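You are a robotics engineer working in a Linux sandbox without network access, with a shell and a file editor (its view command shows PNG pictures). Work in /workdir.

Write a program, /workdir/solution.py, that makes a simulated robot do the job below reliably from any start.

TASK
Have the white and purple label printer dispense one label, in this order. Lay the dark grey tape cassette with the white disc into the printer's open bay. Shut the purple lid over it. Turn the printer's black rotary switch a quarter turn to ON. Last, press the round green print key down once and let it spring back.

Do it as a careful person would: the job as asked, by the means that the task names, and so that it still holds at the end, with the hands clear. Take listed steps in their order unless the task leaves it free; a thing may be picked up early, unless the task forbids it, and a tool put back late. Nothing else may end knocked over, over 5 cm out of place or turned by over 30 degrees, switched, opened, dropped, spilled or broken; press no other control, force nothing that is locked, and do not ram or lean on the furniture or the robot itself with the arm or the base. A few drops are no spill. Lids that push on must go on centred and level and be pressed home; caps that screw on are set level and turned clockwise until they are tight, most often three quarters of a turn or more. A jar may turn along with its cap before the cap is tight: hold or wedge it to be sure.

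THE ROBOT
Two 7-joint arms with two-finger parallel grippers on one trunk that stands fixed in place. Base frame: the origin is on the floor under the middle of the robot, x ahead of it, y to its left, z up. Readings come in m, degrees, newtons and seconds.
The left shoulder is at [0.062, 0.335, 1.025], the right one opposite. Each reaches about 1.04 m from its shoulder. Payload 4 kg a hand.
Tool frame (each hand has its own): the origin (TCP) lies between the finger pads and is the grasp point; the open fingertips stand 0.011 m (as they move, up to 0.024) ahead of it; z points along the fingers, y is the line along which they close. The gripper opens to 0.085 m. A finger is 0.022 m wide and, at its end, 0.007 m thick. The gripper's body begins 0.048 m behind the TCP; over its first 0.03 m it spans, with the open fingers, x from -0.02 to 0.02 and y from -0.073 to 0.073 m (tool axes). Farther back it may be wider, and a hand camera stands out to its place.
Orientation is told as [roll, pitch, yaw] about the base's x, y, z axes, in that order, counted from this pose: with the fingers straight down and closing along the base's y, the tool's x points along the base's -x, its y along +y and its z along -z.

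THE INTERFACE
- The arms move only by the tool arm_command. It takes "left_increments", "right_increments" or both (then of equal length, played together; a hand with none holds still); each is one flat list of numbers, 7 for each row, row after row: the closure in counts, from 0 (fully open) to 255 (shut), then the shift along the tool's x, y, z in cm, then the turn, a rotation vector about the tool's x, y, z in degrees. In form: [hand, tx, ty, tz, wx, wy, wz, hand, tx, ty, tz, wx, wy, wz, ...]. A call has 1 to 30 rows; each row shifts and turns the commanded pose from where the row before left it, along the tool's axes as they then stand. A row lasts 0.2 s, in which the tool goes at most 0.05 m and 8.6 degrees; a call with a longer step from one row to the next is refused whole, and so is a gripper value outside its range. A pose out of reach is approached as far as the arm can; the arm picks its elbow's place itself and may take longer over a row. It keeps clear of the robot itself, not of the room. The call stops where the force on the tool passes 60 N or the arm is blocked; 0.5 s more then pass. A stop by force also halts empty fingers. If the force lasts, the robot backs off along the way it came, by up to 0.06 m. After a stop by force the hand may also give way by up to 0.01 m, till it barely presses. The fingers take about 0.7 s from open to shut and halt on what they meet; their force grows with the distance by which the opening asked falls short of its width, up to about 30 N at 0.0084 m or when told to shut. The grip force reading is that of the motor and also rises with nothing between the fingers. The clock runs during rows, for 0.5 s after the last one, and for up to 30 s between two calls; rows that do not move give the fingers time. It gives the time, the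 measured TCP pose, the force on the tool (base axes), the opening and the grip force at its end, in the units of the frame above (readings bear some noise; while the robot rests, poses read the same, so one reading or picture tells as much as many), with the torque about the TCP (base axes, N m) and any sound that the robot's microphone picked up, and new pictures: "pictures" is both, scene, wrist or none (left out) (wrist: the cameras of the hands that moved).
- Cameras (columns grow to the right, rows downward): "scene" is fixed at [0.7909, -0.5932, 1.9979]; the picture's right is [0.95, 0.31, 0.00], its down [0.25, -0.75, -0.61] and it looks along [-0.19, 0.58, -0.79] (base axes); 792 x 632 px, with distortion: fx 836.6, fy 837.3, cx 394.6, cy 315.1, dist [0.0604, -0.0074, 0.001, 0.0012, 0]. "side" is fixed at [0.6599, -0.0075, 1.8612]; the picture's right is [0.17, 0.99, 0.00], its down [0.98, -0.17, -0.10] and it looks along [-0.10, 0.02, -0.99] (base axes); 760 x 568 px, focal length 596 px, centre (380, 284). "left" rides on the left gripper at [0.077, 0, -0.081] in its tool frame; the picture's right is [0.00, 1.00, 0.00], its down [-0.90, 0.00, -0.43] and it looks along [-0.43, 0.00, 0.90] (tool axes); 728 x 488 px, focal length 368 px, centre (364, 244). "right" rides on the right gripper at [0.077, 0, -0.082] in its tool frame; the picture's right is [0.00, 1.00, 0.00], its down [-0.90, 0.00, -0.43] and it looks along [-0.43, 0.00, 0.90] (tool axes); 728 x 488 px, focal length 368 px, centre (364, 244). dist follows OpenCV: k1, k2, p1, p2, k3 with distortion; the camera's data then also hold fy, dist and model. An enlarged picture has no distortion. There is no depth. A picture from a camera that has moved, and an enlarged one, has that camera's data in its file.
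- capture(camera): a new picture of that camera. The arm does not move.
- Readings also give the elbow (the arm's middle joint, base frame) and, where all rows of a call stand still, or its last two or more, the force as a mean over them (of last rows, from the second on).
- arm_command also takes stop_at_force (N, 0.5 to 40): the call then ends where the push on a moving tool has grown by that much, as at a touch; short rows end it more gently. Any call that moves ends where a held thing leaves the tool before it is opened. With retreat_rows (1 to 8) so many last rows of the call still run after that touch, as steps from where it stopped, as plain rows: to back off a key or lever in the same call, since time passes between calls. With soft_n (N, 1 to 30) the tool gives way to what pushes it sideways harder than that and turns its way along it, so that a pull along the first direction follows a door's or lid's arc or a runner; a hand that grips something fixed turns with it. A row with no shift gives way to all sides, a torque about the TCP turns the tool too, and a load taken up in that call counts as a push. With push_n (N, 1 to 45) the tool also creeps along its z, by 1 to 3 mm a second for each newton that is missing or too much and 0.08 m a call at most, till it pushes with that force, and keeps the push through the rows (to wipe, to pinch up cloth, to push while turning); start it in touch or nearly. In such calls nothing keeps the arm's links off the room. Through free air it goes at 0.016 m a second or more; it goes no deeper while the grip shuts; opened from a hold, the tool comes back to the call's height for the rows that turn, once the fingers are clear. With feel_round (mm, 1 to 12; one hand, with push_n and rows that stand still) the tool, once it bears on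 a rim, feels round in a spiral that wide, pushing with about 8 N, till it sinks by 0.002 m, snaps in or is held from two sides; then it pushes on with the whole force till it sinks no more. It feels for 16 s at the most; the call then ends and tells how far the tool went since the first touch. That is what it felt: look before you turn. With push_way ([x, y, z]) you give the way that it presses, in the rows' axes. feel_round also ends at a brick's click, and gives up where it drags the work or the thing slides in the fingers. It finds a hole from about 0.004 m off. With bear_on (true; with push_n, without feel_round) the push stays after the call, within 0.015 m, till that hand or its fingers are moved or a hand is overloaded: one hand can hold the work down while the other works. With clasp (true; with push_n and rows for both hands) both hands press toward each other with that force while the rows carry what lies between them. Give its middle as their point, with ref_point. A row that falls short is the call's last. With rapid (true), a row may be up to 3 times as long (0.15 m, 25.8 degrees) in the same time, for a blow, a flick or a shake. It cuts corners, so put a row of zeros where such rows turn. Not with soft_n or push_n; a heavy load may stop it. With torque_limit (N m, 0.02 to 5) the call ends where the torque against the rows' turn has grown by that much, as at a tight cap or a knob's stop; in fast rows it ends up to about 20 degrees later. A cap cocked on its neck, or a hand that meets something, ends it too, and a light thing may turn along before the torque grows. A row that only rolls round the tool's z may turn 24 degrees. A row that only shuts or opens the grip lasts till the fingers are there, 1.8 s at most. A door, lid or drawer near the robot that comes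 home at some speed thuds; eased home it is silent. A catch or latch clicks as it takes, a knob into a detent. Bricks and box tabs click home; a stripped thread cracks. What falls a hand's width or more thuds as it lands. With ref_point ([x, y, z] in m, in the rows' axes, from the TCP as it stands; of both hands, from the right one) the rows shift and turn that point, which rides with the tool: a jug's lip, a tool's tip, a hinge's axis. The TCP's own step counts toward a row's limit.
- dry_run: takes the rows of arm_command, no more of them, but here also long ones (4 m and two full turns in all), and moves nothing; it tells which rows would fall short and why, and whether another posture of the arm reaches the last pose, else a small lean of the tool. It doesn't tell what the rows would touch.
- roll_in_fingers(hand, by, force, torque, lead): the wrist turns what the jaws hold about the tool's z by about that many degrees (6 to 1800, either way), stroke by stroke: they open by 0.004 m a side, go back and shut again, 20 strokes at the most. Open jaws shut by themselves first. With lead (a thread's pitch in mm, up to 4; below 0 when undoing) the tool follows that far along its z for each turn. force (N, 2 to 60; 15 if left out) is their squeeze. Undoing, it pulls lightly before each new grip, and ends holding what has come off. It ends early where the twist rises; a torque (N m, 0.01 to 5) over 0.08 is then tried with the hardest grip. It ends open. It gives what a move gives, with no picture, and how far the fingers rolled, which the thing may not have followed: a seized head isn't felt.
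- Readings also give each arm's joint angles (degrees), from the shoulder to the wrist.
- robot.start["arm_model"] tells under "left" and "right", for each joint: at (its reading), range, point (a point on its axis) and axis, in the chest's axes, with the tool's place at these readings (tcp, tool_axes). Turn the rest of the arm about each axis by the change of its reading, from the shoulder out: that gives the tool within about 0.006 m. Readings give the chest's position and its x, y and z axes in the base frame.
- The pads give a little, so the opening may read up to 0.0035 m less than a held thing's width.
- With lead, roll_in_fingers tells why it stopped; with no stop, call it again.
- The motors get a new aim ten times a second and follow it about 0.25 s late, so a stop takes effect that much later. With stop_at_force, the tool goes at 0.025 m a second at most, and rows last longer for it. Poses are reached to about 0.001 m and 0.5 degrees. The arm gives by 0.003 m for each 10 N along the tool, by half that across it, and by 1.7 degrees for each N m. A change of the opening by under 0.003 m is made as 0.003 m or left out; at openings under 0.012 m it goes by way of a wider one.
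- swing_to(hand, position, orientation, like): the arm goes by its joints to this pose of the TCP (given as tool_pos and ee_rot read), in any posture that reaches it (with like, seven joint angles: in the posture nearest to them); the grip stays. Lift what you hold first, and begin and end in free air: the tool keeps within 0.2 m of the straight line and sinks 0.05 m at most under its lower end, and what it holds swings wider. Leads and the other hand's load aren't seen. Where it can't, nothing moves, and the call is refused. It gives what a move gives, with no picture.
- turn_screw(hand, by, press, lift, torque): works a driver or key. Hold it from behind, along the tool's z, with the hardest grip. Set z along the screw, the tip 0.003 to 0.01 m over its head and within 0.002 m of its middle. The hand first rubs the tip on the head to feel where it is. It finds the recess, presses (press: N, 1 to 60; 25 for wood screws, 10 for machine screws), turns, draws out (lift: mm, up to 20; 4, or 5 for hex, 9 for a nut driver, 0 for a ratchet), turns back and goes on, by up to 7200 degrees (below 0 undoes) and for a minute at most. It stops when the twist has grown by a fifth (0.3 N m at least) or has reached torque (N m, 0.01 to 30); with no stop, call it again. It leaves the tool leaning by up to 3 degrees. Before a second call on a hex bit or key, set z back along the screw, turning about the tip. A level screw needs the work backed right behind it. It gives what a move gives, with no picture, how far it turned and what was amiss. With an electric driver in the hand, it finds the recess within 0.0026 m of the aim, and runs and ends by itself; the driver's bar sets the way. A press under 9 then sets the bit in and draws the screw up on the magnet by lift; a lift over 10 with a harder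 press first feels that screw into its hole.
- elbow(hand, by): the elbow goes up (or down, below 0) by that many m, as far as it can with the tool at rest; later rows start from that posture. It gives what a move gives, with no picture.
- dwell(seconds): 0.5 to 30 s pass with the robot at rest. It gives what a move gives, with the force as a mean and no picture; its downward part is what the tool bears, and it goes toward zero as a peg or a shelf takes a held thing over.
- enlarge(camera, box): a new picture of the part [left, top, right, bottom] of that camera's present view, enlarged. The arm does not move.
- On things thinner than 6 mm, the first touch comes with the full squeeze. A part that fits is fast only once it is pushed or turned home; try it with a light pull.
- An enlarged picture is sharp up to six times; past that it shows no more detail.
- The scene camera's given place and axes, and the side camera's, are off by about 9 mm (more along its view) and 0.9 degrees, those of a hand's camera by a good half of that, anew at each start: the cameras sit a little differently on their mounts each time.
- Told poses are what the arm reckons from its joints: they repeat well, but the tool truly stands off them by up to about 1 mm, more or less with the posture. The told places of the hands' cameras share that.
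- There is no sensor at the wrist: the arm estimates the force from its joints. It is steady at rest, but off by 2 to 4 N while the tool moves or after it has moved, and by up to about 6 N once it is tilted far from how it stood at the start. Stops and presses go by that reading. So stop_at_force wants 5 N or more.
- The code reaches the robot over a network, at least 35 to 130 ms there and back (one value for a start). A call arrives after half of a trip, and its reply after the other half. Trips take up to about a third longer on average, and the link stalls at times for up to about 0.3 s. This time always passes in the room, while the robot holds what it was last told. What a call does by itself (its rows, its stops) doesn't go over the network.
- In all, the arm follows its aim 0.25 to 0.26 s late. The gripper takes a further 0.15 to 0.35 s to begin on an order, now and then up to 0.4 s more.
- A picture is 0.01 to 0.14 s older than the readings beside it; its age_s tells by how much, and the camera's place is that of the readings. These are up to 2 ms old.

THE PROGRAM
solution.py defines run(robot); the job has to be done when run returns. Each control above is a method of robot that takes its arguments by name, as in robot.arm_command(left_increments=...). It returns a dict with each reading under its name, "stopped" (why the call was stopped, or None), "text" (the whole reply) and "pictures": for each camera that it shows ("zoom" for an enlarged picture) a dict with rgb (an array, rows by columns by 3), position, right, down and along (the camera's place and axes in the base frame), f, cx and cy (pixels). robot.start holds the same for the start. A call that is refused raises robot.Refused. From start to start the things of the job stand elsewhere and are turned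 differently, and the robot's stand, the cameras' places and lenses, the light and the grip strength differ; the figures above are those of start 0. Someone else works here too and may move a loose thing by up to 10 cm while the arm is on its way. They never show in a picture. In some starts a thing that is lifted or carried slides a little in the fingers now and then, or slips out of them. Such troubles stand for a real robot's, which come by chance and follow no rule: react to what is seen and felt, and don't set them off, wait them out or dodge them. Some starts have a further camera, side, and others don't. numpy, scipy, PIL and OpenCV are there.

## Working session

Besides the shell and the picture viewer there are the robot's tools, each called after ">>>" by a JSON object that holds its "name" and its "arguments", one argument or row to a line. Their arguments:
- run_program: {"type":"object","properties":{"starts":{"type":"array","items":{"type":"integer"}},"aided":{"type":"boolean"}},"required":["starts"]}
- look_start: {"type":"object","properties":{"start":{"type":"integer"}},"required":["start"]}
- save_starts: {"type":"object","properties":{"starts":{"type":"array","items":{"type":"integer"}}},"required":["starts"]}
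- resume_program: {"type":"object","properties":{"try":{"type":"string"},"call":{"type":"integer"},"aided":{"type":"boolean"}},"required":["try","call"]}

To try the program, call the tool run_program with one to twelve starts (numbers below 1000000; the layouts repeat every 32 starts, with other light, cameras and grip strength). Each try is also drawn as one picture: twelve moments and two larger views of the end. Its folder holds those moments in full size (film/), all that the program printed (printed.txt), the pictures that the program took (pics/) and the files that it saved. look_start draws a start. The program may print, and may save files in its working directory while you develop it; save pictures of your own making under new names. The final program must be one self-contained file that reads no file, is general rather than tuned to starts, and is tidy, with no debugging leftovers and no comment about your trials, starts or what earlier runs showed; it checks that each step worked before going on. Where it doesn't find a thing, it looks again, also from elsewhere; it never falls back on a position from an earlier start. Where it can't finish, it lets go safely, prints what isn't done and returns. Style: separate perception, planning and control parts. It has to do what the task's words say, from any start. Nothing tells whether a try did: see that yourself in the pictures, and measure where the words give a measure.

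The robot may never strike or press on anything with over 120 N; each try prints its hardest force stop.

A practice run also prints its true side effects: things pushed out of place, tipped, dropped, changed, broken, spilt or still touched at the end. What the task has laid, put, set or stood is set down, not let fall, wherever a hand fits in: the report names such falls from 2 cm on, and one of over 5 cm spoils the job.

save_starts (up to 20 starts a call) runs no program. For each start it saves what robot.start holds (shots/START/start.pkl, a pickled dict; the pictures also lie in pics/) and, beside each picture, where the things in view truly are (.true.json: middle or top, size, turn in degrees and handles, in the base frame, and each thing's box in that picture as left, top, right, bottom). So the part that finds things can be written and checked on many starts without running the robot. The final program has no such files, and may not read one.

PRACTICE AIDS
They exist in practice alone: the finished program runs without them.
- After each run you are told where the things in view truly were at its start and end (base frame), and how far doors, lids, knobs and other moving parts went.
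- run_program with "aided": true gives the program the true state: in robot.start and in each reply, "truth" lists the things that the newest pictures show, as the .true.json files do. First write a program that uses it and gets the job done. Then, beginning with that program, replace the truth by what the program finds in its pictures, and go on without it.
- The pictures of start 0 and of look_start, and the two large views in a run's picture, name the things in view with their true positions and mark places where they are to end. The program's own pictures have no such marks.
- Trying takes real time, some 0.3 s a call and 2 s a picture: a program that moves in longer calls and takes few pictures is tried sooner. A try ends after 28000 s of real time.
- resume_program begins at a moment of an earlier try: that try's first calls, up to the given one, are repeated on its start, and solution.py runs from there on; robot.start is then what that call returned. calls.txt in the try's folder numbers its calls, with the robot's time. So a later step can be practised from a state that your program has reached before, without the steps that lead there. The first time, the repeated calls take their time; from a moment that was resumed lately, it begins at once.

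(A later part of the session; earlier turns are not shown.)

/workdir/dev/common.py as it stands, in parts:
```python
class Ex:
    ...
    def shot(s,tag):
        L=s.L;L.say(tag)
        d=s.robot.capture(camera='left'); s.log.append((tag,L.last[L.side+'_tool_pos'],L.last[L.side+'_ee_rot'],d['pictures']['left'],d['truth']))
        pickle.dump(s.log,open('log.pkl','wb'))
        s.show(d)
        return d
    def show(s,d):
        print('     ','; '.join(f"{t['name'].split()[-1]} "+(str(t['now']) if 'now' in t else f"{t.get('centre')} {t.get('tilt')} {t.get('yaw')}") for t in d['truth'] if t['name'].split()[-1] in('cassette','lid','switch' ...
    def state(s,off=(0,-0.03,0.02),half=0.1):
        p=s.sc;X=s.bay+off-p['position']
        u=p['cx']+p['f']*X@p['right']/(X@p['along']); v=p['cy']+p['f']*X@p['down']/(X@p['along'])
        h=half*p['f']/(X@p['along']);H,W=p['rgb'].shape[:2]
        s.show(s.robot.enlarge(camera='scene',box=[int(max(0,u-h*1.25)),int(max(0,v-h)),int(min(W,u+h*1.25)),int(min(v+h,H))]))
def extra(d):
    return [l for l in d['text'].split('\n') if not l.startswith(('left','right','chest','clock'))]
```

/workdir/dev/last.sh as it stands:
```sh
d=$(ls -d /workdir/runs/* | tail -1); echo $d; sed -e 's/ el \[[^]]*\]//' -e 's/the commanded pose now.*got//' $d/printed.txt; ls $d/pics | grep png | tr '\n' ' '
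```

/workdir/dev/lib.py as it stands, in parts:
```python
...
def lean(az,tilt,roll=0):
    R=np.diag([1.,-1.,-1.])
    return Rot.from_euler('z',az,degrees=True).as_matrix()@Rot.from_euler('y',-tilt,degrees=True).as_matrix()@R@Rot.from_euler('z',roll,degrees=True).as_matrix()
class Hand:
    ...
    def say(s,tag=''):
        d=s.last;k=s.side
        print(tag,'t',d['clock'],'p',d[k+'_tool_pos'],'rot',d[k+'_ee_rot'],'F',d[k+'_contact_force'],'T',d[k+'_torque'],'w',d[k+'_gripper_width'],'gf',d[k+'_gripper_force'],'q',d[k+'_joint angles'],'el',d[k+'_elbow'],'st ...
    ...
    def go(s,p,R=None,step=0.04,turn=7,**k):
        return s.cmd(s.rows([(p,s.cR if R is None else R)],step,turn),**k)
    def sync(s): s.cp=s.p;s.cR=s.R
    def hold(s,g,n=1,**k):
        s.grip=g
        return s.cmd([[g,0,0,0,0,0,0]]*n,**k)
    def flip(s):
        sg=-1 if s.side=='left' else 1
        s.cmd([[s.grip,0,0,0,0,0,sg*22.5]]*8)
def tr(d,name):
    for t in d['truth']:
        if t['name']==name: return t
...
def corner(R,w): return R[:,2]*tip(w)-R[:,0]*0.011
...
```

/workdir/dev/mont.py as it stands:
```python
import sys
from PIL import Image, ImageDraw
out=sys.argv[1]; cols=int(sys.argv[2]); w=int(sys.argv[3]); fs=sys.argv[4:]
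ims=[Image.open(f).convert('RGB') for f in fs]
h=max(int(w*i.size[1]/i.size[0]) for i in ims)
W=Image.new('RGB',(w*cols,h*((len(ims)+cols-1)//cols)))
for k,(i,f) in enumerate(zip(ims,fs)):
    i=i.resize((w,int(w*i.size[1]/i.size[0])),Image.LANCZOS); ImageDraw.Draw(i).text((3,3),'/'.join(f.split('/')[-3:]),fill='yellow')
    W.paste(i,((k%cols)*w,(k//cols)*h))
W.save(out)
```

```bash
cd /workdir; sh dev/last.sh | grep -v '^\[\]' | cut -c1-260; tail -3 $(ls -d runs/* | tail -1)/calls.txt
```

```text
/workdir/runs/007_start1
above t 100.9 p [0.8224, -0.0292, 1.0086] rot [-0.1, 55.1, -164.9] F [-0.4, -0.9, -2.5] T [0.32, -0.4, 0.35] w 0.0452 gf 0.1 q [49.0, 60.5, 31.8, 41.9, 21.4, 48.5, -65.7] stop None []
      cassette [0.828, 0.059, 0.928] 0 -90.0; lid -0.0; switch 0.0; key -0.0; printer [0.801, 0.042, 0.91] 0 -90.0
at t 103.7 p [0.8224, -0.0275, 0.9743] rot [0.5, 54.7, -164.8] F [0.3, -1.0, -2.3] T [0.27, -0.19, 0.52] w 0.0452 gf 0.1 q [49.7, 61.7, 32.5, 46.2, 21.9, 43.7, -68.5] stop None []
      cassette [0.828, 0.059, 0.928] 0 -90.0; lid -0.0; switch 0.0; key -0.0; printer [0.801, 0.042, 0.91] 0 -90.0
gripped t 105.4 p [0.822, -0.0278, 0.9749] rot [0.3, 54.7, -165.1] F [-0.2, -1.5, -1.5] T [0.4, -0.51, 0.44] w 0.01 gf 35.8 q [49.7, 61.6, 32.5, 46.1, 21.9, 43.8, -68.3] stop None []
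      cassette [0.828, 0.059, 0.928] 0 -90.0; lid -0.0; switch 30.2; key -0.0; printer [0.801, 0.042, 0.91] 0 -90.0
      cassette [0.828, 0.059, 0.928] 0 -90.0; lid -0.0; switch 30.1; key -0.0; printer [0.801, 0.042, 0.91] 0 -90.0
az 10 t 106.4 p [0.8219, -0.0272, 0.975] rot [0.2, 54.9, -170.1] F [-0.7, -2.6, -2.3] T [0.36, -0.11, 0.64] w 0.01 gf 35.8 q [49.6, 58.8, 31.5, 52.8, 23.1, 36.0, -65.8] stop None []
      cassette [0.829, 0.059, 0.928] 0 -90.0; lid -0.0; switch 34.8; key -0.0; printer [0.802, 0.042, 0.91] 0 -90.0
az 5 t 107.2 p [0.8217, -0.0265, 0.9748] rot [0.0, 55.0, -175.3] F [1.8, -1.6, -2.4] T [0.52, 0.08, 0.49] w 0.01 gf 35.5 q [48.7, 56.2, 29.9, 58.4, 24.2, 28.7, -62.5] stop None []
      cassette [0.829, 0.059, 0.928] 0 -90.0; lid -0.0; switch 39.9; key -0.0; printer [0.802, 0.042, 0.91] 0 -90.0
az 0 t 108.0 p [0.8218, -0.0257, 0.9749] rot [0.2, 55.0, 179.8] F [0.6, -3.2, -1.5] T [0.39, 0.04, 0.75] w 0.01 gf 35.5 q [46.8, 53.9, 27.3, 62.7, 25.1, 22.4, -58.5] stop None []
      cassette [0.829, 0.059, 0.928] 0 -90.0; lid -0.0; switch 44.8; key -0.0; printer [0.802, 0.042, 0.91] 0 -90.0
az -5 t 108.8 p [0.8219, -0.0249, 0.975] rot [0.4, 55.0, 175.0] F [2.2, -2.8, -1.3] T [0.33, -0.29, 0.6] w 0.01 gf 36.4 q [43.8, 51.8, 23.5, 66.1, 26.1, 16.8, -53.7] stop None []
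      cassette [0.829, 0.059, 0.928] 0 -91.0; lid -0.0; switch 49.7; key -0.0; printer [0.802, 0.042, 0.91] 0 -91.0
az -10 t 109.6 p [0.8221, -0.0244, 0.9751] rot [0.2, 54.9, 170.0] F [1.0, -2.8, -1.7] T [0.36, -0.37, 0.53] w 0.01 gf 35.9 q [39.9, 50.1, 18.5, 68.4, 27.2, 12.7, -48.4] stop None []
      cassette [0.829, 0.059, 0.928] 0 -91.0; lid -0.0; switch 54.5; key -0.0; printer [0.802, 0.041, 0.91] 0 -91.0
 t 109.6 p [0.8221, -0.0244, 0.9751] rot [0.2, 54.9, 170.0] F [1.0, -2.8, -1.7] T [0.36, -0.37, 0.53] w 0.01 gf 35.9 q [39.9, 50.1, 18.5, 68.4, 27.2, 12.7, -48.4] stop None []
      cassette [0.829, 0.059, 0.928] 0 -91.0; lid -0.0; switch 54.5; key -0.0; printer [0.802, 0.041, 0.91] 0 -91.0
      cassette [0.829, 0.059, 0.928] 0 -91.0; lid -0.0; switch 54.5; key -0.0; printer [0.802, 0.041, 0.91] 0 -91.0
az -15 t 110.6 p [0.8221, -0.0236, 0.9748] rot [0.4, 54.9, 164.9] F [0.8, -2.8, -1.8] T [0.27, -0.26, 0.63] w 0.01 gf 36.0 q [34.2, 48.6, 11.0, 70.3, 28.9, 9.1, -42.1] stop None []
      cassette [0.829, 0.059, 0.928] 0 -91.0; lid -0.0; switch 59.6; key -0.0; printer [0.802, 0.042, 0.91] 0 -91.0
az -20 t 111.4 p [0.8226, -0.0228, 0.975] rot [0.1, 55.0, 159.9] F [1.5, -3.0, -2.4] T [0.01, -0.51, 0.7] w 0.01 gf 35.5 q [28.0, 48.1, 2.6, 71.0, 30.9, 7.2, -35.8] stop None []
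      cassette [0.829, 0.059, 0.928] 0 -91.0; lid -0.0; switch 64.5; key -0.0; printer [0.802, 0.042, 0.91] 0 -91.0
az -25 t 112.2 p [0.8227, -0.0221, 0.9751] rot [0.3, 55.0, 155.1] F [0.6, -3.7, -0.3] T [0.46, 0.02, 0.47] w 0.01 gf 36.3 q [20.4, 48.4, -8.0, 71.0, 33.4, 6.8, -28.8] stop None []
      cassette [0.829, 0.059, 0.928] 0 -91.0; lid -0.0; switch 69.4; key -0.0; printer [0.802, 0.042, 0.91] 0 -91.0
az -30 t 113.0 p [0.8231, -0.0213, 0.9754] rot [0.2, 54.9, 149.8] F [1.9, -4.8, 0.2] T [0.45, -0.21, 0.64] w 0.01 gf 36.2 q [12.2, 50.2, -20.3, 70.1, 36.1, 8.3, -20.5] stop None []
      cassette [0.829, 0.059, 0.928] 0 -91.0; lid -0.0; switch 74.6; key -0.0; printer [0.802, 0.042, 0.91] 0 -91.0
 t 113.0 p [0.8231, -0.0213, 0.9754] rot [0.2, 54.9, 149.8] F [1.9, -4.8, 0.2] T [0.45, -0.21, 0.64] w 0.01 gf 36.2 q [12.2, 50.2, -20.3, 70.1, 36.1, 8.3, -20.5] stop None []
      cassette [0.829, 0.059, 0.928] 0 -91.0; lid -0.0; switch 74.6; key -0.0; printer [0.802, 0.042, 0.91] 0 -91.0
      cassette [0.829, 0.059, 0.928] 0 -91.0; lid -0.0; switch 74.6; key -0.0; printer [0.802, 0.042, 0.91] 0 -91.0
az -35 t 114.0 p [0.8233, -0.0208, 0.9755] rot [0.2, 54.8, 144.9] F [2.2, -4.8, 1.0] T [0.51, 0.08, 0.34] w 0.01 gf 36.2 q [5.1, 53.0, -31.9, 68.6, 38.1, 11.0, -11.9] stop None []
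      cassette [0.829, 0.059, 0.928] 0 -91.0; lid -0.0; switch 79.4; key -0.0; printer [0.802, 0.042, 0.91] 0 -91.0
az -40 t 114.8 p [0.8238, -0.0201, 0.9756] rot [0.2, 54.8, 139.9] F [2.4, -5.1, 2.0] T [0.58, 0.1, 0.42] w 0.01 gf 35.9 q [-0.8, 57.0, -43.1, 66.3, 39.4, 15.2, -2.2] stop None []
      cassette [0.829, 0.059, 0.928] 0 -91.0; lid -0.0; switch 84.5; key -0.0; printer [0.802, 0.041, 0.91] 0 -91.0
az -45 t 115.5 p [0.8241, -0.0198, 0.9755] rot [0.3, 54.8, 135.0] F [1.5, -4.2, 2.5] T [0.54, 0.05, 0.4] w 0.01 gf 35.9 q [-5.0, 61.4, -52.9, 63.3, 39.6, 20.5, 7.8] stop None []
      cassette [0.829, 0.059, 0.928] 0 -91.0; lid -0.0; switch 89.3; key -0.0; printer [0.802, 0.041, 0.91] 0 -91.0
['heard: click']
 t 115.5 p [0.8241, -0.0198, 0.9755] rot [0.3, 54.8, 135.0] F [1.5, -4.2, 2.5] T [0.54, 0.05, 0.4] w 0.01 gf 35.9 q [-5.0, 61.4, -52.9, 63.3, 39.6, 20.5, 7.8] stop None []
      cassette [0.829, 0.059, 0.928] 0 -91.0; lid -0.0; switch 89.3; key -0.0; printer [0.802, 0.041, 0.91] 0 -91.0
      cassette [0.829, 0.059, 0.928] 0 -91.0; lid -0.0; switch 89.3; key -0.0; printer [0.802, 0.041, 0.91] 0 -91.0
open t 117.1 p [0.8245, -0.0185, 0.9746] rot [0.4, 54.8, 135.1] F [2.6, -4.3, -1.1] T [0.41, 0.1, 0.43] w 0.0455 gf 0.1 q [-5.1, 61.5, -52.9, 63.3, 39.6, 20.3, 7.9] stop None []
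end t 118.1 p [0.8239, -0.0193, 1.0243] rot [0.3, 54.8, 135.0] F [2.3, -4.2, -0.1] T [0.35, 0.11, 0.31] w 0.0455 gf 0.1 q [-5.0, 58.7, -55.5, 59.7, 37.6, 26.5, 9.3] stop None []
      cassette [0.829, 0.059, 0.928] 0 -91.0; lid -0.0; switch 89.3; key -0.0; printer [0.802, 0.041, 0.91] 0 -91.0
      cassette [0.829, 0.059, 0.928] 0 -91.0; lid -0.0; switch 89.3; key -0.0; printer [0.802, 0.041, 0.91] 0 -91.0
110_scene.png 114_left.png 118_left.png 120_left.png 121_zoom.png 128_left.png 129_zoom.png 134_left.png 135_zoom.png 140_left.png 141_zoom.png 144_left.png 145_zoom.png 
120 118.1 s arm_command
121 118.2 s capture
122 118.3 s enlarge
```

```bash
cd /workdir; p=runs/007_start1/pics; python3 dev/mont.py v/a.png 2 728 $p/114_left.png $p/120_left.png $p/140_left.png $p/144_left.png $p/121_zoom.png $p/141_zoom.png
cat > dev/e7.py <<'E'
def run(robot):
    E=Ex(robot,[0.832,0.059,0.94]);L=E.L;bay=E.bay;L.grip=120
    k=np.array(tr(robot.start,'label printer print key')['handles'][0])
    R=lean(-25,35)
    q=k-corner(R,0)
    L.go(q+[0,0,0.09],R);L.hold(255,1);L.sync();L.go(q+[0,0,0.02],R);L.sync();E.shot('above')
    L.go(q+[0,0,0.002],R,step=0.01);L.sync()
    for i in range(16):
        L.go(L.cp+[0,0,-0.0015]);L.say(f'{i} {(L.p+corner(L.R,0)-k).round(4)}');E.show(L.last);print(extra(L.last))
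        if tr(L.last,'label printer print key')['now']>0.0048 and L.last['left_contact_force'][2]>10:break
    E.state()
    L.go(q+[0,0,0.03],R);L.say('up');print(extra(L.last));E.state()
    L.go(q+[-0.02,0.1,0.12],R);L.hold(0,1);print(extra(L.last));E.shot('end');print(extra(robot.dwell(seconds=3)));E.shot('end2');E.state()
    print(robot.capture(camera='side')['truth'])
E
cat dev/lib.py dev/common.py dev/e7.py > solution.py
```

```text
(no output)
```

View /workdir/v/a.png

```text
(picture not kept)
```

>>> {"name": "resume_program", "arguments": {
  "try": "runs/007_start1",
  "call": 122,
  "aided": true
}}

```text
start 1: the program ran to its end; ended at 142 s after 29 calls; force stops 0; side effects: none; picture: runs/008_start1/film.png
truly, at the start (base frame, m): tape cassette middle [0.565, -0.046, 0.888], turned -120.0 degrees; label printer cassette bay top [0.83, 0.06, 0.92], turned -90.0 degrees; label printer lid middle [0.887, 0.06, 0.984], turned to 110.0 degrees (shut 0.0, open 110.0); label printer switch middle [0.83, -0.025, 0.953], turned to 0.0 degrees (shut 0.0, open 90.0); label printer print key middle [0.755, -0.03, 0.921], slid to -0.0 (shut 0.0, open 0.005); ceiling light switch middle [0.48, 0.467, 1.2], turned to 7.0 degrees (shut -7.0, open 7.0); painted finger plate middle [0.57, -0.12, 0.884], turned 0.0 degrees; spliced lead middle [0.57, -0.2, 0.885], turned 5.0 degrees; hot-air stand nozzle middle [0.702, -0.38, 1.153], slid to 0.0 (shut 0.0, open 0.1)
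truly, at the end (base frame, m): label printer cassette bay top [0.832, 0.059, 0.92], turned -91.0 degrees; label printer lid middle [0.828, 0.059, 0.943], turned to -0.0 degrees (shut 0.0, open 110.0); label printer switch middle [0.831, -0.026, 0.953], turned to 89.5 degrees (shut 0.0, open 90.0); label printer print key middle [0.756, -0.03, 0.921], slid to -0.0 (shut 0.0, open 0.005); label printer middle [0.802, 0.041, 0.91], turned -91.0 degrees; painted finger plate middle [0.57, -0.12, 0.884], turned 0.0 degrees; crimps drawer middle [1.026, 0.068, 1.257], slid to 0.0 (shut 0.0, open 0.1); electric bench wire drawer middle [0.688, -0.04, 0.738], slid to 0.0 (shut 0.0, open 0.351); label printer cord middle [1.019, -0.052, 0.907]; sleeves drawer middle [1.026, 0.164, 1.257], slid to -0.0 (shut 0.0, open 0.1); spliced lead middle [0.57, -0.2, 0.885], turned 5.0 degrees; hot-air stand nozzle middle [0.702, -0.38, 1.153], slid to 0.0 (shut 0.0, open 0.1)
truly, parts that move: label printer lid turns from 0 (shut) to 110 (open) degrees: 110 at the start, -0 to 110 on the way, -0 at the end; label printer switch turns from 0 (shut) to 90 (open) degrees: 0 at the start, 0 to 89.5 on the way, 89.5 at the end; label printer print key slides from 0 (shut) to 5 (open) mm: -0 at the start, -0 to 5 on the way, -0 at the end; ceiling light switch turns from -7 (shut) to 7 (open) degrees: 7 at the start, 7 to 7 on the way, 7 at the end; hot-air stand nozzle slides from 0 (shut) to 100 (open) mm: 0 at the start, 0 to 0 on the way, 0 at the end; electric bench wire drawer slides from 0 (shut) to 351 (open) mm: 0 at the start, 0 to 0 on the way, 0 at the end; crimps drawer slides from 0 (shut) to 100 (open) mm: 0 at the start, 0 to 0 on the way, 0 at the end; sleeves drawer slides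 from 0 (shut) to 100 (open) mm: -0 at the start, -0 to -0 on the way, -0 at the end
witch 89.5; key -0.0; printer [0.802, 0.041, 0.91] 0 -91.0
[]
end2 t 138.3 p [0.7308, 0.0728, 1.0731] rot [0.1, 35.0, 155.0] F [0.4, -2.1, -1.8] T [0.19, -0.09, 0.29] w 0.0853 gf 0.0 q [-0.3, 39.0, -41.0, 64.7, 32.8, 50.3, -14.6] el [0.321, 0.3381, 1.3542] stop None []
      lid -0.0; switch 89.5; key -0.0; printer [0.802, 0.041, 0.91] 0 -91.0
      lid -0.0; switch 89.5; key -0.0; printer [0.802, 0.041, 0.91] 0 -91.0
[{'name': 'label printer cassette bay', 'top': [0.832, 0.059, 0.92], 'size': [0.068, 0.068], 'yaw': -91.0}, {'name': 'label printer lid', 'centre': [0.828, 0.059, 0.943], 'handles': [[0.784, 0.059, 0.943]], 'moves': 'turns', 'axis': [0.02, 1.0, 0.0], 'pivot': [0.872, 0.018, 0.942], 'now': -0.0, 'shut_open': [0.0, 110.0]}, {'name': 'label printer switch', 'centre': [0.831, -0.026, 0.953], 'handles': [[0.831, -0.026, 0.96]], 'moves': 'turns', 'axis': [0.0, 0.0, -1.0], 'pivot': [0.831, -0.026, 0.94], 'now': 89.5, 'shut_open': [0.0, 90.0]}, {'name': 'label printer print key', 'centre': [0.756, -0.03, 0.921], 'handles': [[0.756, -0.03, 0.927]], 'moves': 'slides', 'axis': [0.0, 0.0, -1.0], 'now': -0.0, 'shut_open': [0.0, 0.005]}, {'name': 'label printer', 'centre': [0.802, 0.041, 0.91], 'size': [0.215, 0.15, 0.06], 'yaw': -91.0, 'tilt': 0, 'foot_top_z': [0.88, 0.94]}, {'name': 'painted finger plate', 'centre': [0.57, -0.12, 0.884], 'size': [0.08, 0.06, 0.008], 'yaw': 0.0, 'tilt': 0, 'foot_top_z': [0.88, 0.888]}, {'name': 'crimps drawer', 'centre': [1.026, 0.068, 1.257], 'handles': [[0.952, 0.068, 1.253]], 'moves': 'slides', 'axis': [-1.0, 0.0, 0.0], 'now': 0.0, 'shut_open': [0.0, 0.1]}, {'name': 'electric bench wire drawer', 'centre': [0.688, -0.04, 0.738], 'handles': [[0.483, -0.04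, 0.764]], 'moves': 'slides', 'axis': [-1.0, 0.0, 0.0], 'now': 0.0, 'shut_open': [0.0, 0.351]}, {'name': 'label printer cord', 'centre': [1.019, -0.052, 0.907], 'corners': [[0.879, 0.018, 0.9], [0.879, 0.018, 0.9], [1.082, -0.114, 0.958], [1.085, -0.098, 0.903]], 'top_z': 1.007}, {'name': 'sleeves drawer', 'centre': [1.026, 0.164, 1.257], 'handles': [[0.952, 0.164, 1.253]], 'moves': 'slides', 'axis': [-1.0, 0.0, 0.0], 'now': -0.0, 'shut_open': [0.0, 0.1]}, {'name': 'spliced lead', 'centre': [0.57, -0.2, 0.885], 'size': [0.14, 0.016, 0.01], 'yaw': 5.0, 'tilt': 0, 'foot_top_z': [0.88, 0.89]}, {'name': 'hot-air stand nozzle', 'centre': [0.702, -0.38, 1.153], 'handles': [[0.69, -0.38, 1.17]], 'moves': 'slides', 'axis': [0.0, 0.0, -1.0], 'now': 0.0, 'shut_open': [0.0, 0.1]}]
```

```bash
cd /workdir; sh dev/last.sh | grep -v '^\[\]' | sed -e 's/ q \[[^]]*\]//' | cut -c1-1260; tail -3 $(ls -d runs/* | tail -1)/calls.txt
```

```text
/workdir/runs/008_start1
above t 122.6 p [0.7513, -0.0285, 0.9723] rot [0.1, 35.3, 155.0] F [1.4, -2.0, -1.8] T [0.29, 0.07, 0.26] w 0.0 gf 19.3 stop None []
      lid -0.0; switch 89.3; key -0.0; printer [0.802, 0.041, 0.91] 0 -91.0
0 [ 0.0004 -0.0001  0.0012] t 124.5 p [0.7521, -0.0281, 0.9543] rot [0.1, 34.8, 155.1] F [1.1, -2.1, -1.3] T [0.38, 0.02, 0.4] w 0.0 gf 19.4 stop None []
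      lid -0.0; switch 89.3; key -0.0; printer [0.802, 0.041, 0.91] 0 -91.0
1 [ 0.0003 -0.0001 -0.0001] t 125.2 p [0.752, -0.0281, 0.953] rot [0.1, 34.8, 155.1] F [1.1, -3.0, -0.2] T [0.54, 0.12, 0.45] w 0.0 gf 25.5 stop None []
      lid -0.0; switch 89.3; key 0.0002; printer [0.802, 0.041, 0.91] 0 -91.0
2 [ 0.0003 -0.0003 -0.0017] t 126.0 p [0.752, -0.0283, 0.9514] rot [0.1, 34.8, 155.1] F [1.3, -2.9, -0.1] T [0.48, 0.12, 0.44] w 0.0 gf 25.9 stop None []
      lid -0.0; switch 89.4; key 0.0016; printer [0.802, 0.041, 0.91] 0 -91.0
3 [ 0.0003  0.0001 -0.0031] t 126.8 p [0.752, -0.0279, 0.95] rot [0.1, 34.8, 155.1] F [1.6, -2.8, 0.6] T [0.33, 0.16, 0.45] w 0.0 gf 26.4 stop None []
      lid -0.0; switch 89.4; key 0.003; printer [0.802, 0.041, 0.91] 0 -91.0
4 [ 0.0002 -0.0001 -0.0042] t 127.6 p [0.7519, -0.0281, 0.9489] rot [0.1, 34.8, 155.1] F [2.0, -2.6, 0.9] T [0.42, 0.1, 0.48] w 0.0 gf 26.2 stop None []
      lid -0.0; switch 89.4; key 0.0041; printer [0.802, 0.041, 0.91] 0 -91.0
['heard: click']
5 [ 0.0001 -0.0003 -0.0052] t 128.4 p [0.7518, -0.0282, 0.9479] rot [0.2, 35.0, 155.1] F [3.3, -3.3, 1.7] T [0.46, 0.03, 0.45] w 0.0 gf 25.7 stop None []
      lid -0.0; switch 89.4; key 0.005; printer [0.802, 0.041, 0.91] 0 -91.0
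6 [ 0.     -0.0002 -0.0053] t 129.2 p [0.7517, -0.0282, 0.9478] rot [0.1, 34.9, 155.1] F [1.8, -2.5, 3.1] T [0.49, 0.07, 0.45] w 0.0 gf 25.9 stop None []
      lid -0.0; switch 89.4; key 0.005; printer [0.802, 0.041, 0.91] 0 -91.0
7 [ 0.     -0.0003 -0.0054] t 130.0 p [0.7517, -0.0282, 0.9477] rot [0.1, 35.0, 155.1] F [0.7, -1.9, 5.2] T [0.52, 0.07, 0.46] w 0.0 gf 26.4 stop None []
      lid -0.0; switch 89.4; key 0.005; printer [0.802, 0.041, 0.91] 0 -91.0
8 [ 0.0001 -0.0003 -0.0053] t 130.8 p [0.7517, -0.0282, 0.9477] rot [0.1, 35.1, 155.1] F [0.4, -1.7, 6.0] T [0.53, 0.09, 0.46] w 0.0 gf 26.5 stop None []
      lid -0.0; switch 89.4; key 0.005; printer [0.802, 0.041, 0.91] 0 -91.0
9 [ 0.0001 -0.0003 -0.0053] t 131.6 p [0.7517, -0.0282, 0.9477] rot [0.1, 35.1, 155.1] F [-0.1, -1.4, 7.0] T [0.52, 0.08, 0.46] w 0.0 gf 25.6 stop None []
      lid -0.0; switch 89.4; key 0.005; printer [0.802, 0.041, 0.91] 0 -91.0
10 [ 0.     -0.0003 -0.0054] t 132.4 p [0.7516, -0.0282, 0.9476] rot [0.1, 35.2, 155.1] F [-1.1, -0.8, 8.8] T [0.54, 0.1, 0.44] w 0.0 gf 25.7 stop None []
      lid -0.0; switch 89.4; key 0.005; printer [0.802, 0.041, 0.91] 0 -91.0
11 [ 0.0001 -0.0003 -0.0054] t 133.2 p [0.7516, -0.0282, 0.9476] rot [0.1, 35.3, 155.1] F [-1.4, -0.7, 9.8] T [0.52, 0.1, 0.48] w 0.0 gf 25.4 stop None []
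      lid -0.0; switch 89.4; key 0.005; printer [0.802, 0.041, 0.91] 0 -91.0
12 [ 0.0001 -0.0003 -0.0055] t 134.0 p [0.7516, -0.0282, 0.9475] rot [0.1, 35.4, 155.1] F [-2.2, -0.3, 11.7] T [0.54, 0.11, 0.47] w 0.0 gf 25.5 stop None []
      lid -0.0; switch 89.4; key 0.005; printer [0.802, 0.041, 0.91] 0 -91.0
      lid -0.0; switch 89.4; key 0.005; printer [0.802, 0.041, 0.91] 0 -91.0
up t 135.2 p [0.7509, -0.0268, 0.9823] rot [0.1, 34.7, 155.1] F [1.2, -1.6, -0.7] T [0.17, 0.18, 0.24] w 0.0 gf 18.8 stop None []
      lid -0.0; switch 89.5; key -0.0; printer [0.802, 0.041, 0.91] 0 -91.0
end t 138.3 p [0.7308, 0.0728, 1.0731] rot [0.1, 35.0, 155.0] F [0.4, -2.1, -1.8] T [0.19, -0.09, 0.29] w 0.0853 gf 0.0 stop None []
      lid -0.0; switch 89.5; key -0.0; printer [0.802, 0.041, 0.91] 0 -91.0
end2 t 138.3 p [0.7308, 0.0728, 1.0731] rot [0.1, 35.0, 155.0] F [0.4, -2.1, -1.8] T [0.19, -0.09, 0.29] w 0.0853 gf 0.0 stop None []
      lid -0.0; switch 89.5; key -0.0; printer [0.802, 0.041, 0.91] 0 -91.0
      lid -0.0; switch 89.5; key -0.0; printer [0.802, 0.041, 0.91] 0 -91.0
[{'name': 'label printer cassette bay', 'top': [0.832, 0.059, 0.92], 'size': [0.068, 0.068], 'yaw': -91.0}, {'name': 'label printer lid', 'centre': [0.828, 0.059, 0.943], 'handles': [[0.784, 0.059, 0.943]], 'moves': 'turns', 'axis': [0.02, 1.0, 0.0], 'pivot': [0.872, 0.018, 0.942], 'now': -0.0, 'shut_open': [0.0, 110.0]}, {'name': 'label printer switch', 'centre': [0.831, -0.026, 0.953], 'handles': [[0.831, -0.026, 0.96]], 'moves': 'turns', 'axis': [0.0, 0.0, -1.0], 'pivot': [0.831, -0.026, 0.94], 'now': 89.5, 'shut_open': [0.0, 90.0]}, {'name': 'label printer print key', 'centre': [0.756, -0.03, 0.921], 'handles': [[0.756, -0.03, 0.927]], 'moves': 'slides', 'axis': [0.0, 0.0, -1.0], 'now': -0.0, 'shut_open':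 [0.0, 0.005]}, {'name': 'label printer', 'centre': [0.802, 0.041, 0.91], 'size': [0.215, 0.15, 0.06], 'yaw': -91.0, 'tilt': 0, 'foot_top_z': [0.88, 0.94]}, {'name': 'painted finger plate', 'centre': [0.57, -0.12, 0.884], 'size': [0.08, 0.06, 0.008], 'yaw': 0.0, 'tilt': 0, 'foot_top_z': [0.88, 0.888]}, {'name': 'crimps drawer', 'centre': [1.026, 0.068, 1.257], 'handles': [[0.952, 0.068, 1.253]], 'moves': 'slides', 'axis': [-1.0, 0.0, 0.0], 'now': 0.0, 'shut_open': [0.0, 0.1]}, {'name': 'electric bench wire drawer', 'centre': [0.688, -0.
148_zoom.png 149_scene.png 153_left.png 170_zoom.png 172_zoom.png 175_left.png 178_left.png 179_zoom.png 180_side.png 
149 142.1 s capture
150 142.2 s enlarge
151 142.3 s capture
```

```bash
cd /workdir; p=runs/008_start1/pics; python3 dev/mont.py v/a.png 2 728 $p/153_left.png $p/175_left.png $p/170_zoom.png $p/179_zoom.png; grep -i heard runs/008_start1/printed.txt
```

```text
['heard: click']
```

View /workdir/v/a.png

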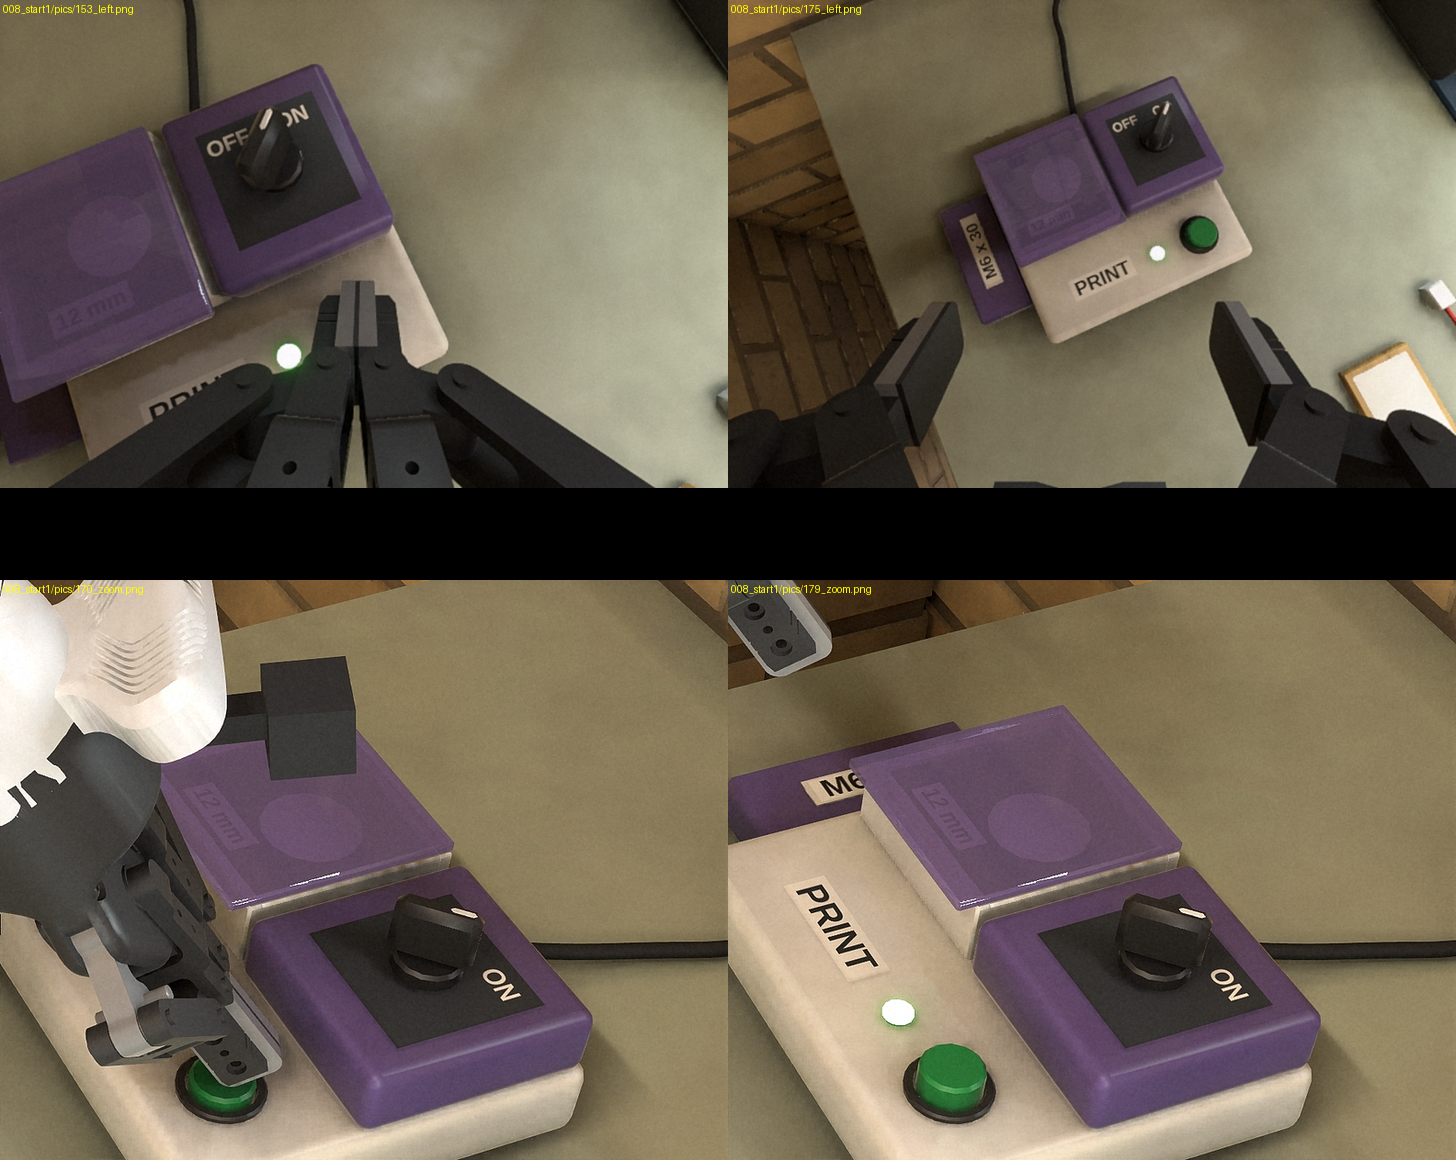

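```bash
cd /workdir; cat > dev/e8.py <<'E'
def run(robot):
    L=Hand(robot,'left');Rr=Hand(robot,'right')
    Rr.go([0.30,-0.36,1.25]);Rr.say('park')
    L.flip();L.sync()
    out=[]
    def z(tag,half=0.16):
        p=robot.start['pictures']['scene'];X=L.p-0.1*L.R[:,2]-p['position']
        u=p['cx']+p['f']*X@p['right']/(X@p['along']); v=p['cy']+p['f']*X@p['down']/(X@p['along'])
        h=half*p['f']/(X@p['along']);H,W=p['rgb'].shape[:2]
        out.append((L.p,L.R,L.last['left_gripper_width'],robot.enlarge(camera='scene',box=[int(max(0,u-h*1.25)),int(max(0,v-h)),int(min(W,u+h*1.25)),int(min(v+h,H))])['pictures']['zoom']));L.say(tag)
    cam=robot.start['pictures']['scene']['position'];p=np.array([0.68,0.0,1.05])
    d=p-cam;d/=np.linalg.norm(d)
    zt=np.array([0.9,0,-0.45]);zt-=d*(zt@d);zt/=np.linalg.norm(zt)
    y=-d;R=np.stack([np.cross(y,zt),y,zt],1)
    L.go([0.6,0.1,1.1],lean(0,40));L.go(p,R);z('side')
    L.grip=30
    L.go(p,R@Rot.from_euler('z',80,degrees=True).as_matrix());z('top')
    L.go(p,lean(0,40))
    L.go([0.824,-0.02,1.03],lean(-20,55));L.say('k')
    L.go([0.824,-0.02,1.03],lean(-45,55));L.say('k')
    for i in range(2):
        L.last=robot.elbow(hand='left',by=0.15);L.say('elbow');print(extra(L.last))
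    L.go([0.824,-0.02,1.03],lean(-20,55));L.say('k')
    L.go([0.824,-0.02,1.03],lean(10,55));L.say('k')
    L.last=robot.elbow(hand='left',by=0.15);L.say('elbow');print(extra(L.last))
    for rows in ([0,0,0,20,0,0,0],[0,0,0,-2,0,0,0,0,0,0,0,0,0,300]):
        d=robot.dry_run(left_increments=rows);print({k:v for k,v in d.items() if k!='truth'})
    pickle.dump(out,open('hand.pkl','wb'))
E
cat dev/lib.py dev/common.py dev/e8.py > solution.py
```

```text
(no output)
```

>>> {"name": "run_program", "arguments": {
  "starts": [3],
  "aided": true
}}

```text
start 3: the program ran to its end; ended at 32 s after 17 calls; force stops 0; side effects: none; picture: runs/009_start3/film.png
truly, at the start (base frame, m): tape cassette middle [0.576, 0.101, 0.888], turned -174.0 degrees; label printer cassette bay top [0.83, 0.06, 0.92], turned -90.0 degrees; label printer lid middle [0.887, 0.06, 0.984], turned to 110.0 degrees (shut 0.0, open 110.0); label printer switch middle [0.83, -0.025, 0.953], turned to 0.0 degrees (shut 0.0, open 90.0); label printer print key middle [0.755, -0.03, 0.921], slid to -0.0 (shut 0.0, open 0.005); ceiling light switch middle [0.48, 0.467, 1.2], turned to 7.0 degrees (shut -7.0, open 7.0); painted finger plate middle [0.57, -0.12, 0.884], turned 0.0 degrees; spliced lead middle [0.57, -0.2, 0.885], turned 5.0 degrees; hot-air stand nozzle middle [0.702, -0.38, 1.153], slid to 0.0 (shut 0.0, open 0.1)
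truly, at the end (base frame, m): tape cassette middle [0.576, 0.101, 0.888], turned -174.0 degrees; label printer cassette bay top [0.83, 0.06, 0.92], turned -90.0 degrees; label printer lid middle [0.887, 0.06, 0.984], turned to 110.0 degrees (shut 0.0, open 110.0); label printer switch middle [0.83, -0.025, 0.953], turned to 0.0 degrees (shut 0.0, open 90.0); label printer print key middle [0.755, -0.03, 0.921], slid to -0.0 (shut 0.0, open 0.005); label printer middle [0.8, 0.043, 0.91], turned -90.0 degrees; label printer cord middle [1.017, -0.051, 0.907]; relays drawer middle [1.026, -0.028, 1.257], slid to -0.0 (shut 0.0, open 0.1); painted finger plate middle [0.57, -0.12, 0.884], turned 0.0 degrees; electric bench wire drawer middle [0.688, -0.04, 0.738], slid to 0.0 (shut 0.0, open 0.351); switches drawer middle [1.026, -0.124, 1.257], slid to 0.0 (shut 0.0, open 0.1); spliced lead middle [0.57, -0.2, 0.885], turned 5.0 degrees; fuses two a drawer middle [1.026, -0.028, 1.313], slid to -0.0 (shut 0.0, open 0.1); hot-air stand middle [0.783, -0.38, 1.045], turned -90.0 degrees; one k drawer middle [1.026, -0.028, 1.369], slid to 0.0 (shut 0.0, open 0.1); hot-air stand nozzle middle [0.702, -0.38, 1.153], slid to 0.0 (shut 0.0, open 0.1)
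truly, parts that move: label printer lid turns from 0 (shut) to 110 (open) degrees: 110 at the start, 110 to 110 on the way, 110 at the end; label printer switch turns from 0 (shut) to 90 (open) degrees: 0 at the start, 0 to 0 on the way, 0 at the end; label printer print key slides from 0 (shut) to 5 (open) mm: -0 at the start, -0 to -0 on the way, -0 at the end; ceiling light switch turns from -7 (shut) to 7 (open) degrees: 7 at the start, 7 to 7 on the way, 7 at the end; hot-air stand nozzle slides from 0 (shut) to 100 (open) mm: 0 at the start, 0 to 0 on the way, 0 at the end; electric bench wire drawer slides from 0 (shut) to 351 (open) mm: 0 at the start, 0 to 0 on the way, 0 at the end; relays drawer slides from 0 (shut) to 100 (open) mm: -0 at the start, -0 to -0 on the way, -0 at the end; switches drawer slides from 0 (shut) to 100 (open) mm: 0 at the start, 0 to 0 on the way, 0 at the end
0.3, 0.03] w 0.0752 gf 0.0 q [85.4, 74.9, 91.4, 113.7, 22.1, -40.6, -70.6] el [0.1042, -0.076, 1.129] stop None []
k t 19.2 p [0.8235, -0.0195, 1.0288] rot [-0.5, 54.7, 159.5] F [1.3, -1.9, 1.5] T [0.13, 0.13, 0.12] w 0.0752 gf 0.0 q [25.4, 44.8, -2.3, 66.8, 26.6, 15.2, -28.2] el [0.3303, 0.208, 1.3231] stop None []
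k t 20.7 p [0.8234, -0.0209, 1.0294] rot [-0.4, 55.0, 134.7] F [1.5, -3.0, 1.8] T [0.36, 0.26, 0.06] w 0.0752 gf 0.0 q [-2.9, 56.0, -48.7, 60.0, 27.2, 24.5, 14.9] el [0.4049, 0.3549, 1.2639] stop None []
elbow t 24.3 p [0.8231, -0.0199, 1.0295] rot [-0.2, 55.0, 134.8] F [1.7, -0.3, 1.5] T [0.16, 0.38, -0.38] w 0.0752 gf 0.0 q [12.6, 48.0, -8.0, 61.1, -42.3, 27.4, 60.2] el [0.366, 0.2669, 1.3071] stop None []
[]
elbow t 25.2 p [0.8232, -0.0198, 1.0291] rot [-0.2, 55.0, 134.9] F [1.6, -0.6, 1.4] T [0.17, 0.37, -0.35] w 0.0752 gf 0.1 q [12.6, 48.0, -8.0, 61.1, -42.3, 27.4, 60.2] el [0.366, 0.2669, 1.3071] stop None []
[]
k t 26.8 p [0.823, -0.0208, 1.0287] rot [0.1, 54.7, 159.8] F [2.3, -1.1, 1.5] T [0.22, 0.41, -0.16] w 0.0752 gf 0.1 q [39.1, 46.0, 26.1, 67.7, -39.2, 16.9, 22.6] el [0.3, 0.1421, 1.3149] stop None []
k t 28.6 p [0.8228, -0.0202, 1.0293] rot [-0.1, 55.0, -170.2] F [1.3, -1.0, 1.9] T [0.0, 0.26, -0.05] w 0.0752 gf 0.0 q [59.2, 65.8, 73.6, 50.0, -35.4, 43.8, -32.0] el [0.266, 0.0029, 1.192] stop None []
elbow t 31.9 p [0.8232, -0.0198, 1.0294] rot [-0.2, 54.9, -170.3] F [1.0, -1.8, 2.5] T [0.08, 0.27, 0.09] w 0.0752 gf 0.1 q [45.6, 54.5, 22.7, 48.8, 29.9, 42.6, -64.2] el [0.3048, 0.088, 1.267] stop None []
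[]
{'stopped': None, 'text': 'left hand would fall short: row 1 (row 1: joint 4 at its end (1 is at the shoulder); short by 0.059 m and 0.0 degrees; no clear posture reaches the last pose from here; it does with the tool turned by [-8.0, -23.0, -17.0] degrees about the base axes)', 'left hand would fall short': 'row 1 (row 1: joint 4 at its end (1 is at the shoulder); short by 0.059 m and 0.0 degrees; no clear posture reaches the last pose from here; it does with the tool turned by [-8.0, -23.0, -17.0] degrees about the base axes)', 'pictures': {}}
{'stopped': None, 'text': 'left hand would fall short: row 2 (row 2: joint 7 at its end (1 is at the shoulder); short by 0.001 m and 43.0 degrees; another posture of the arm reaches the last pose)', 'left hand would fall short': 'row 2 (row 2: joint 7 at its end (1 is at the shoulder); short by 0.001 m and 43.0 degrees; another posture of the arm reaches the last pose)', 'pictures': {}}
```

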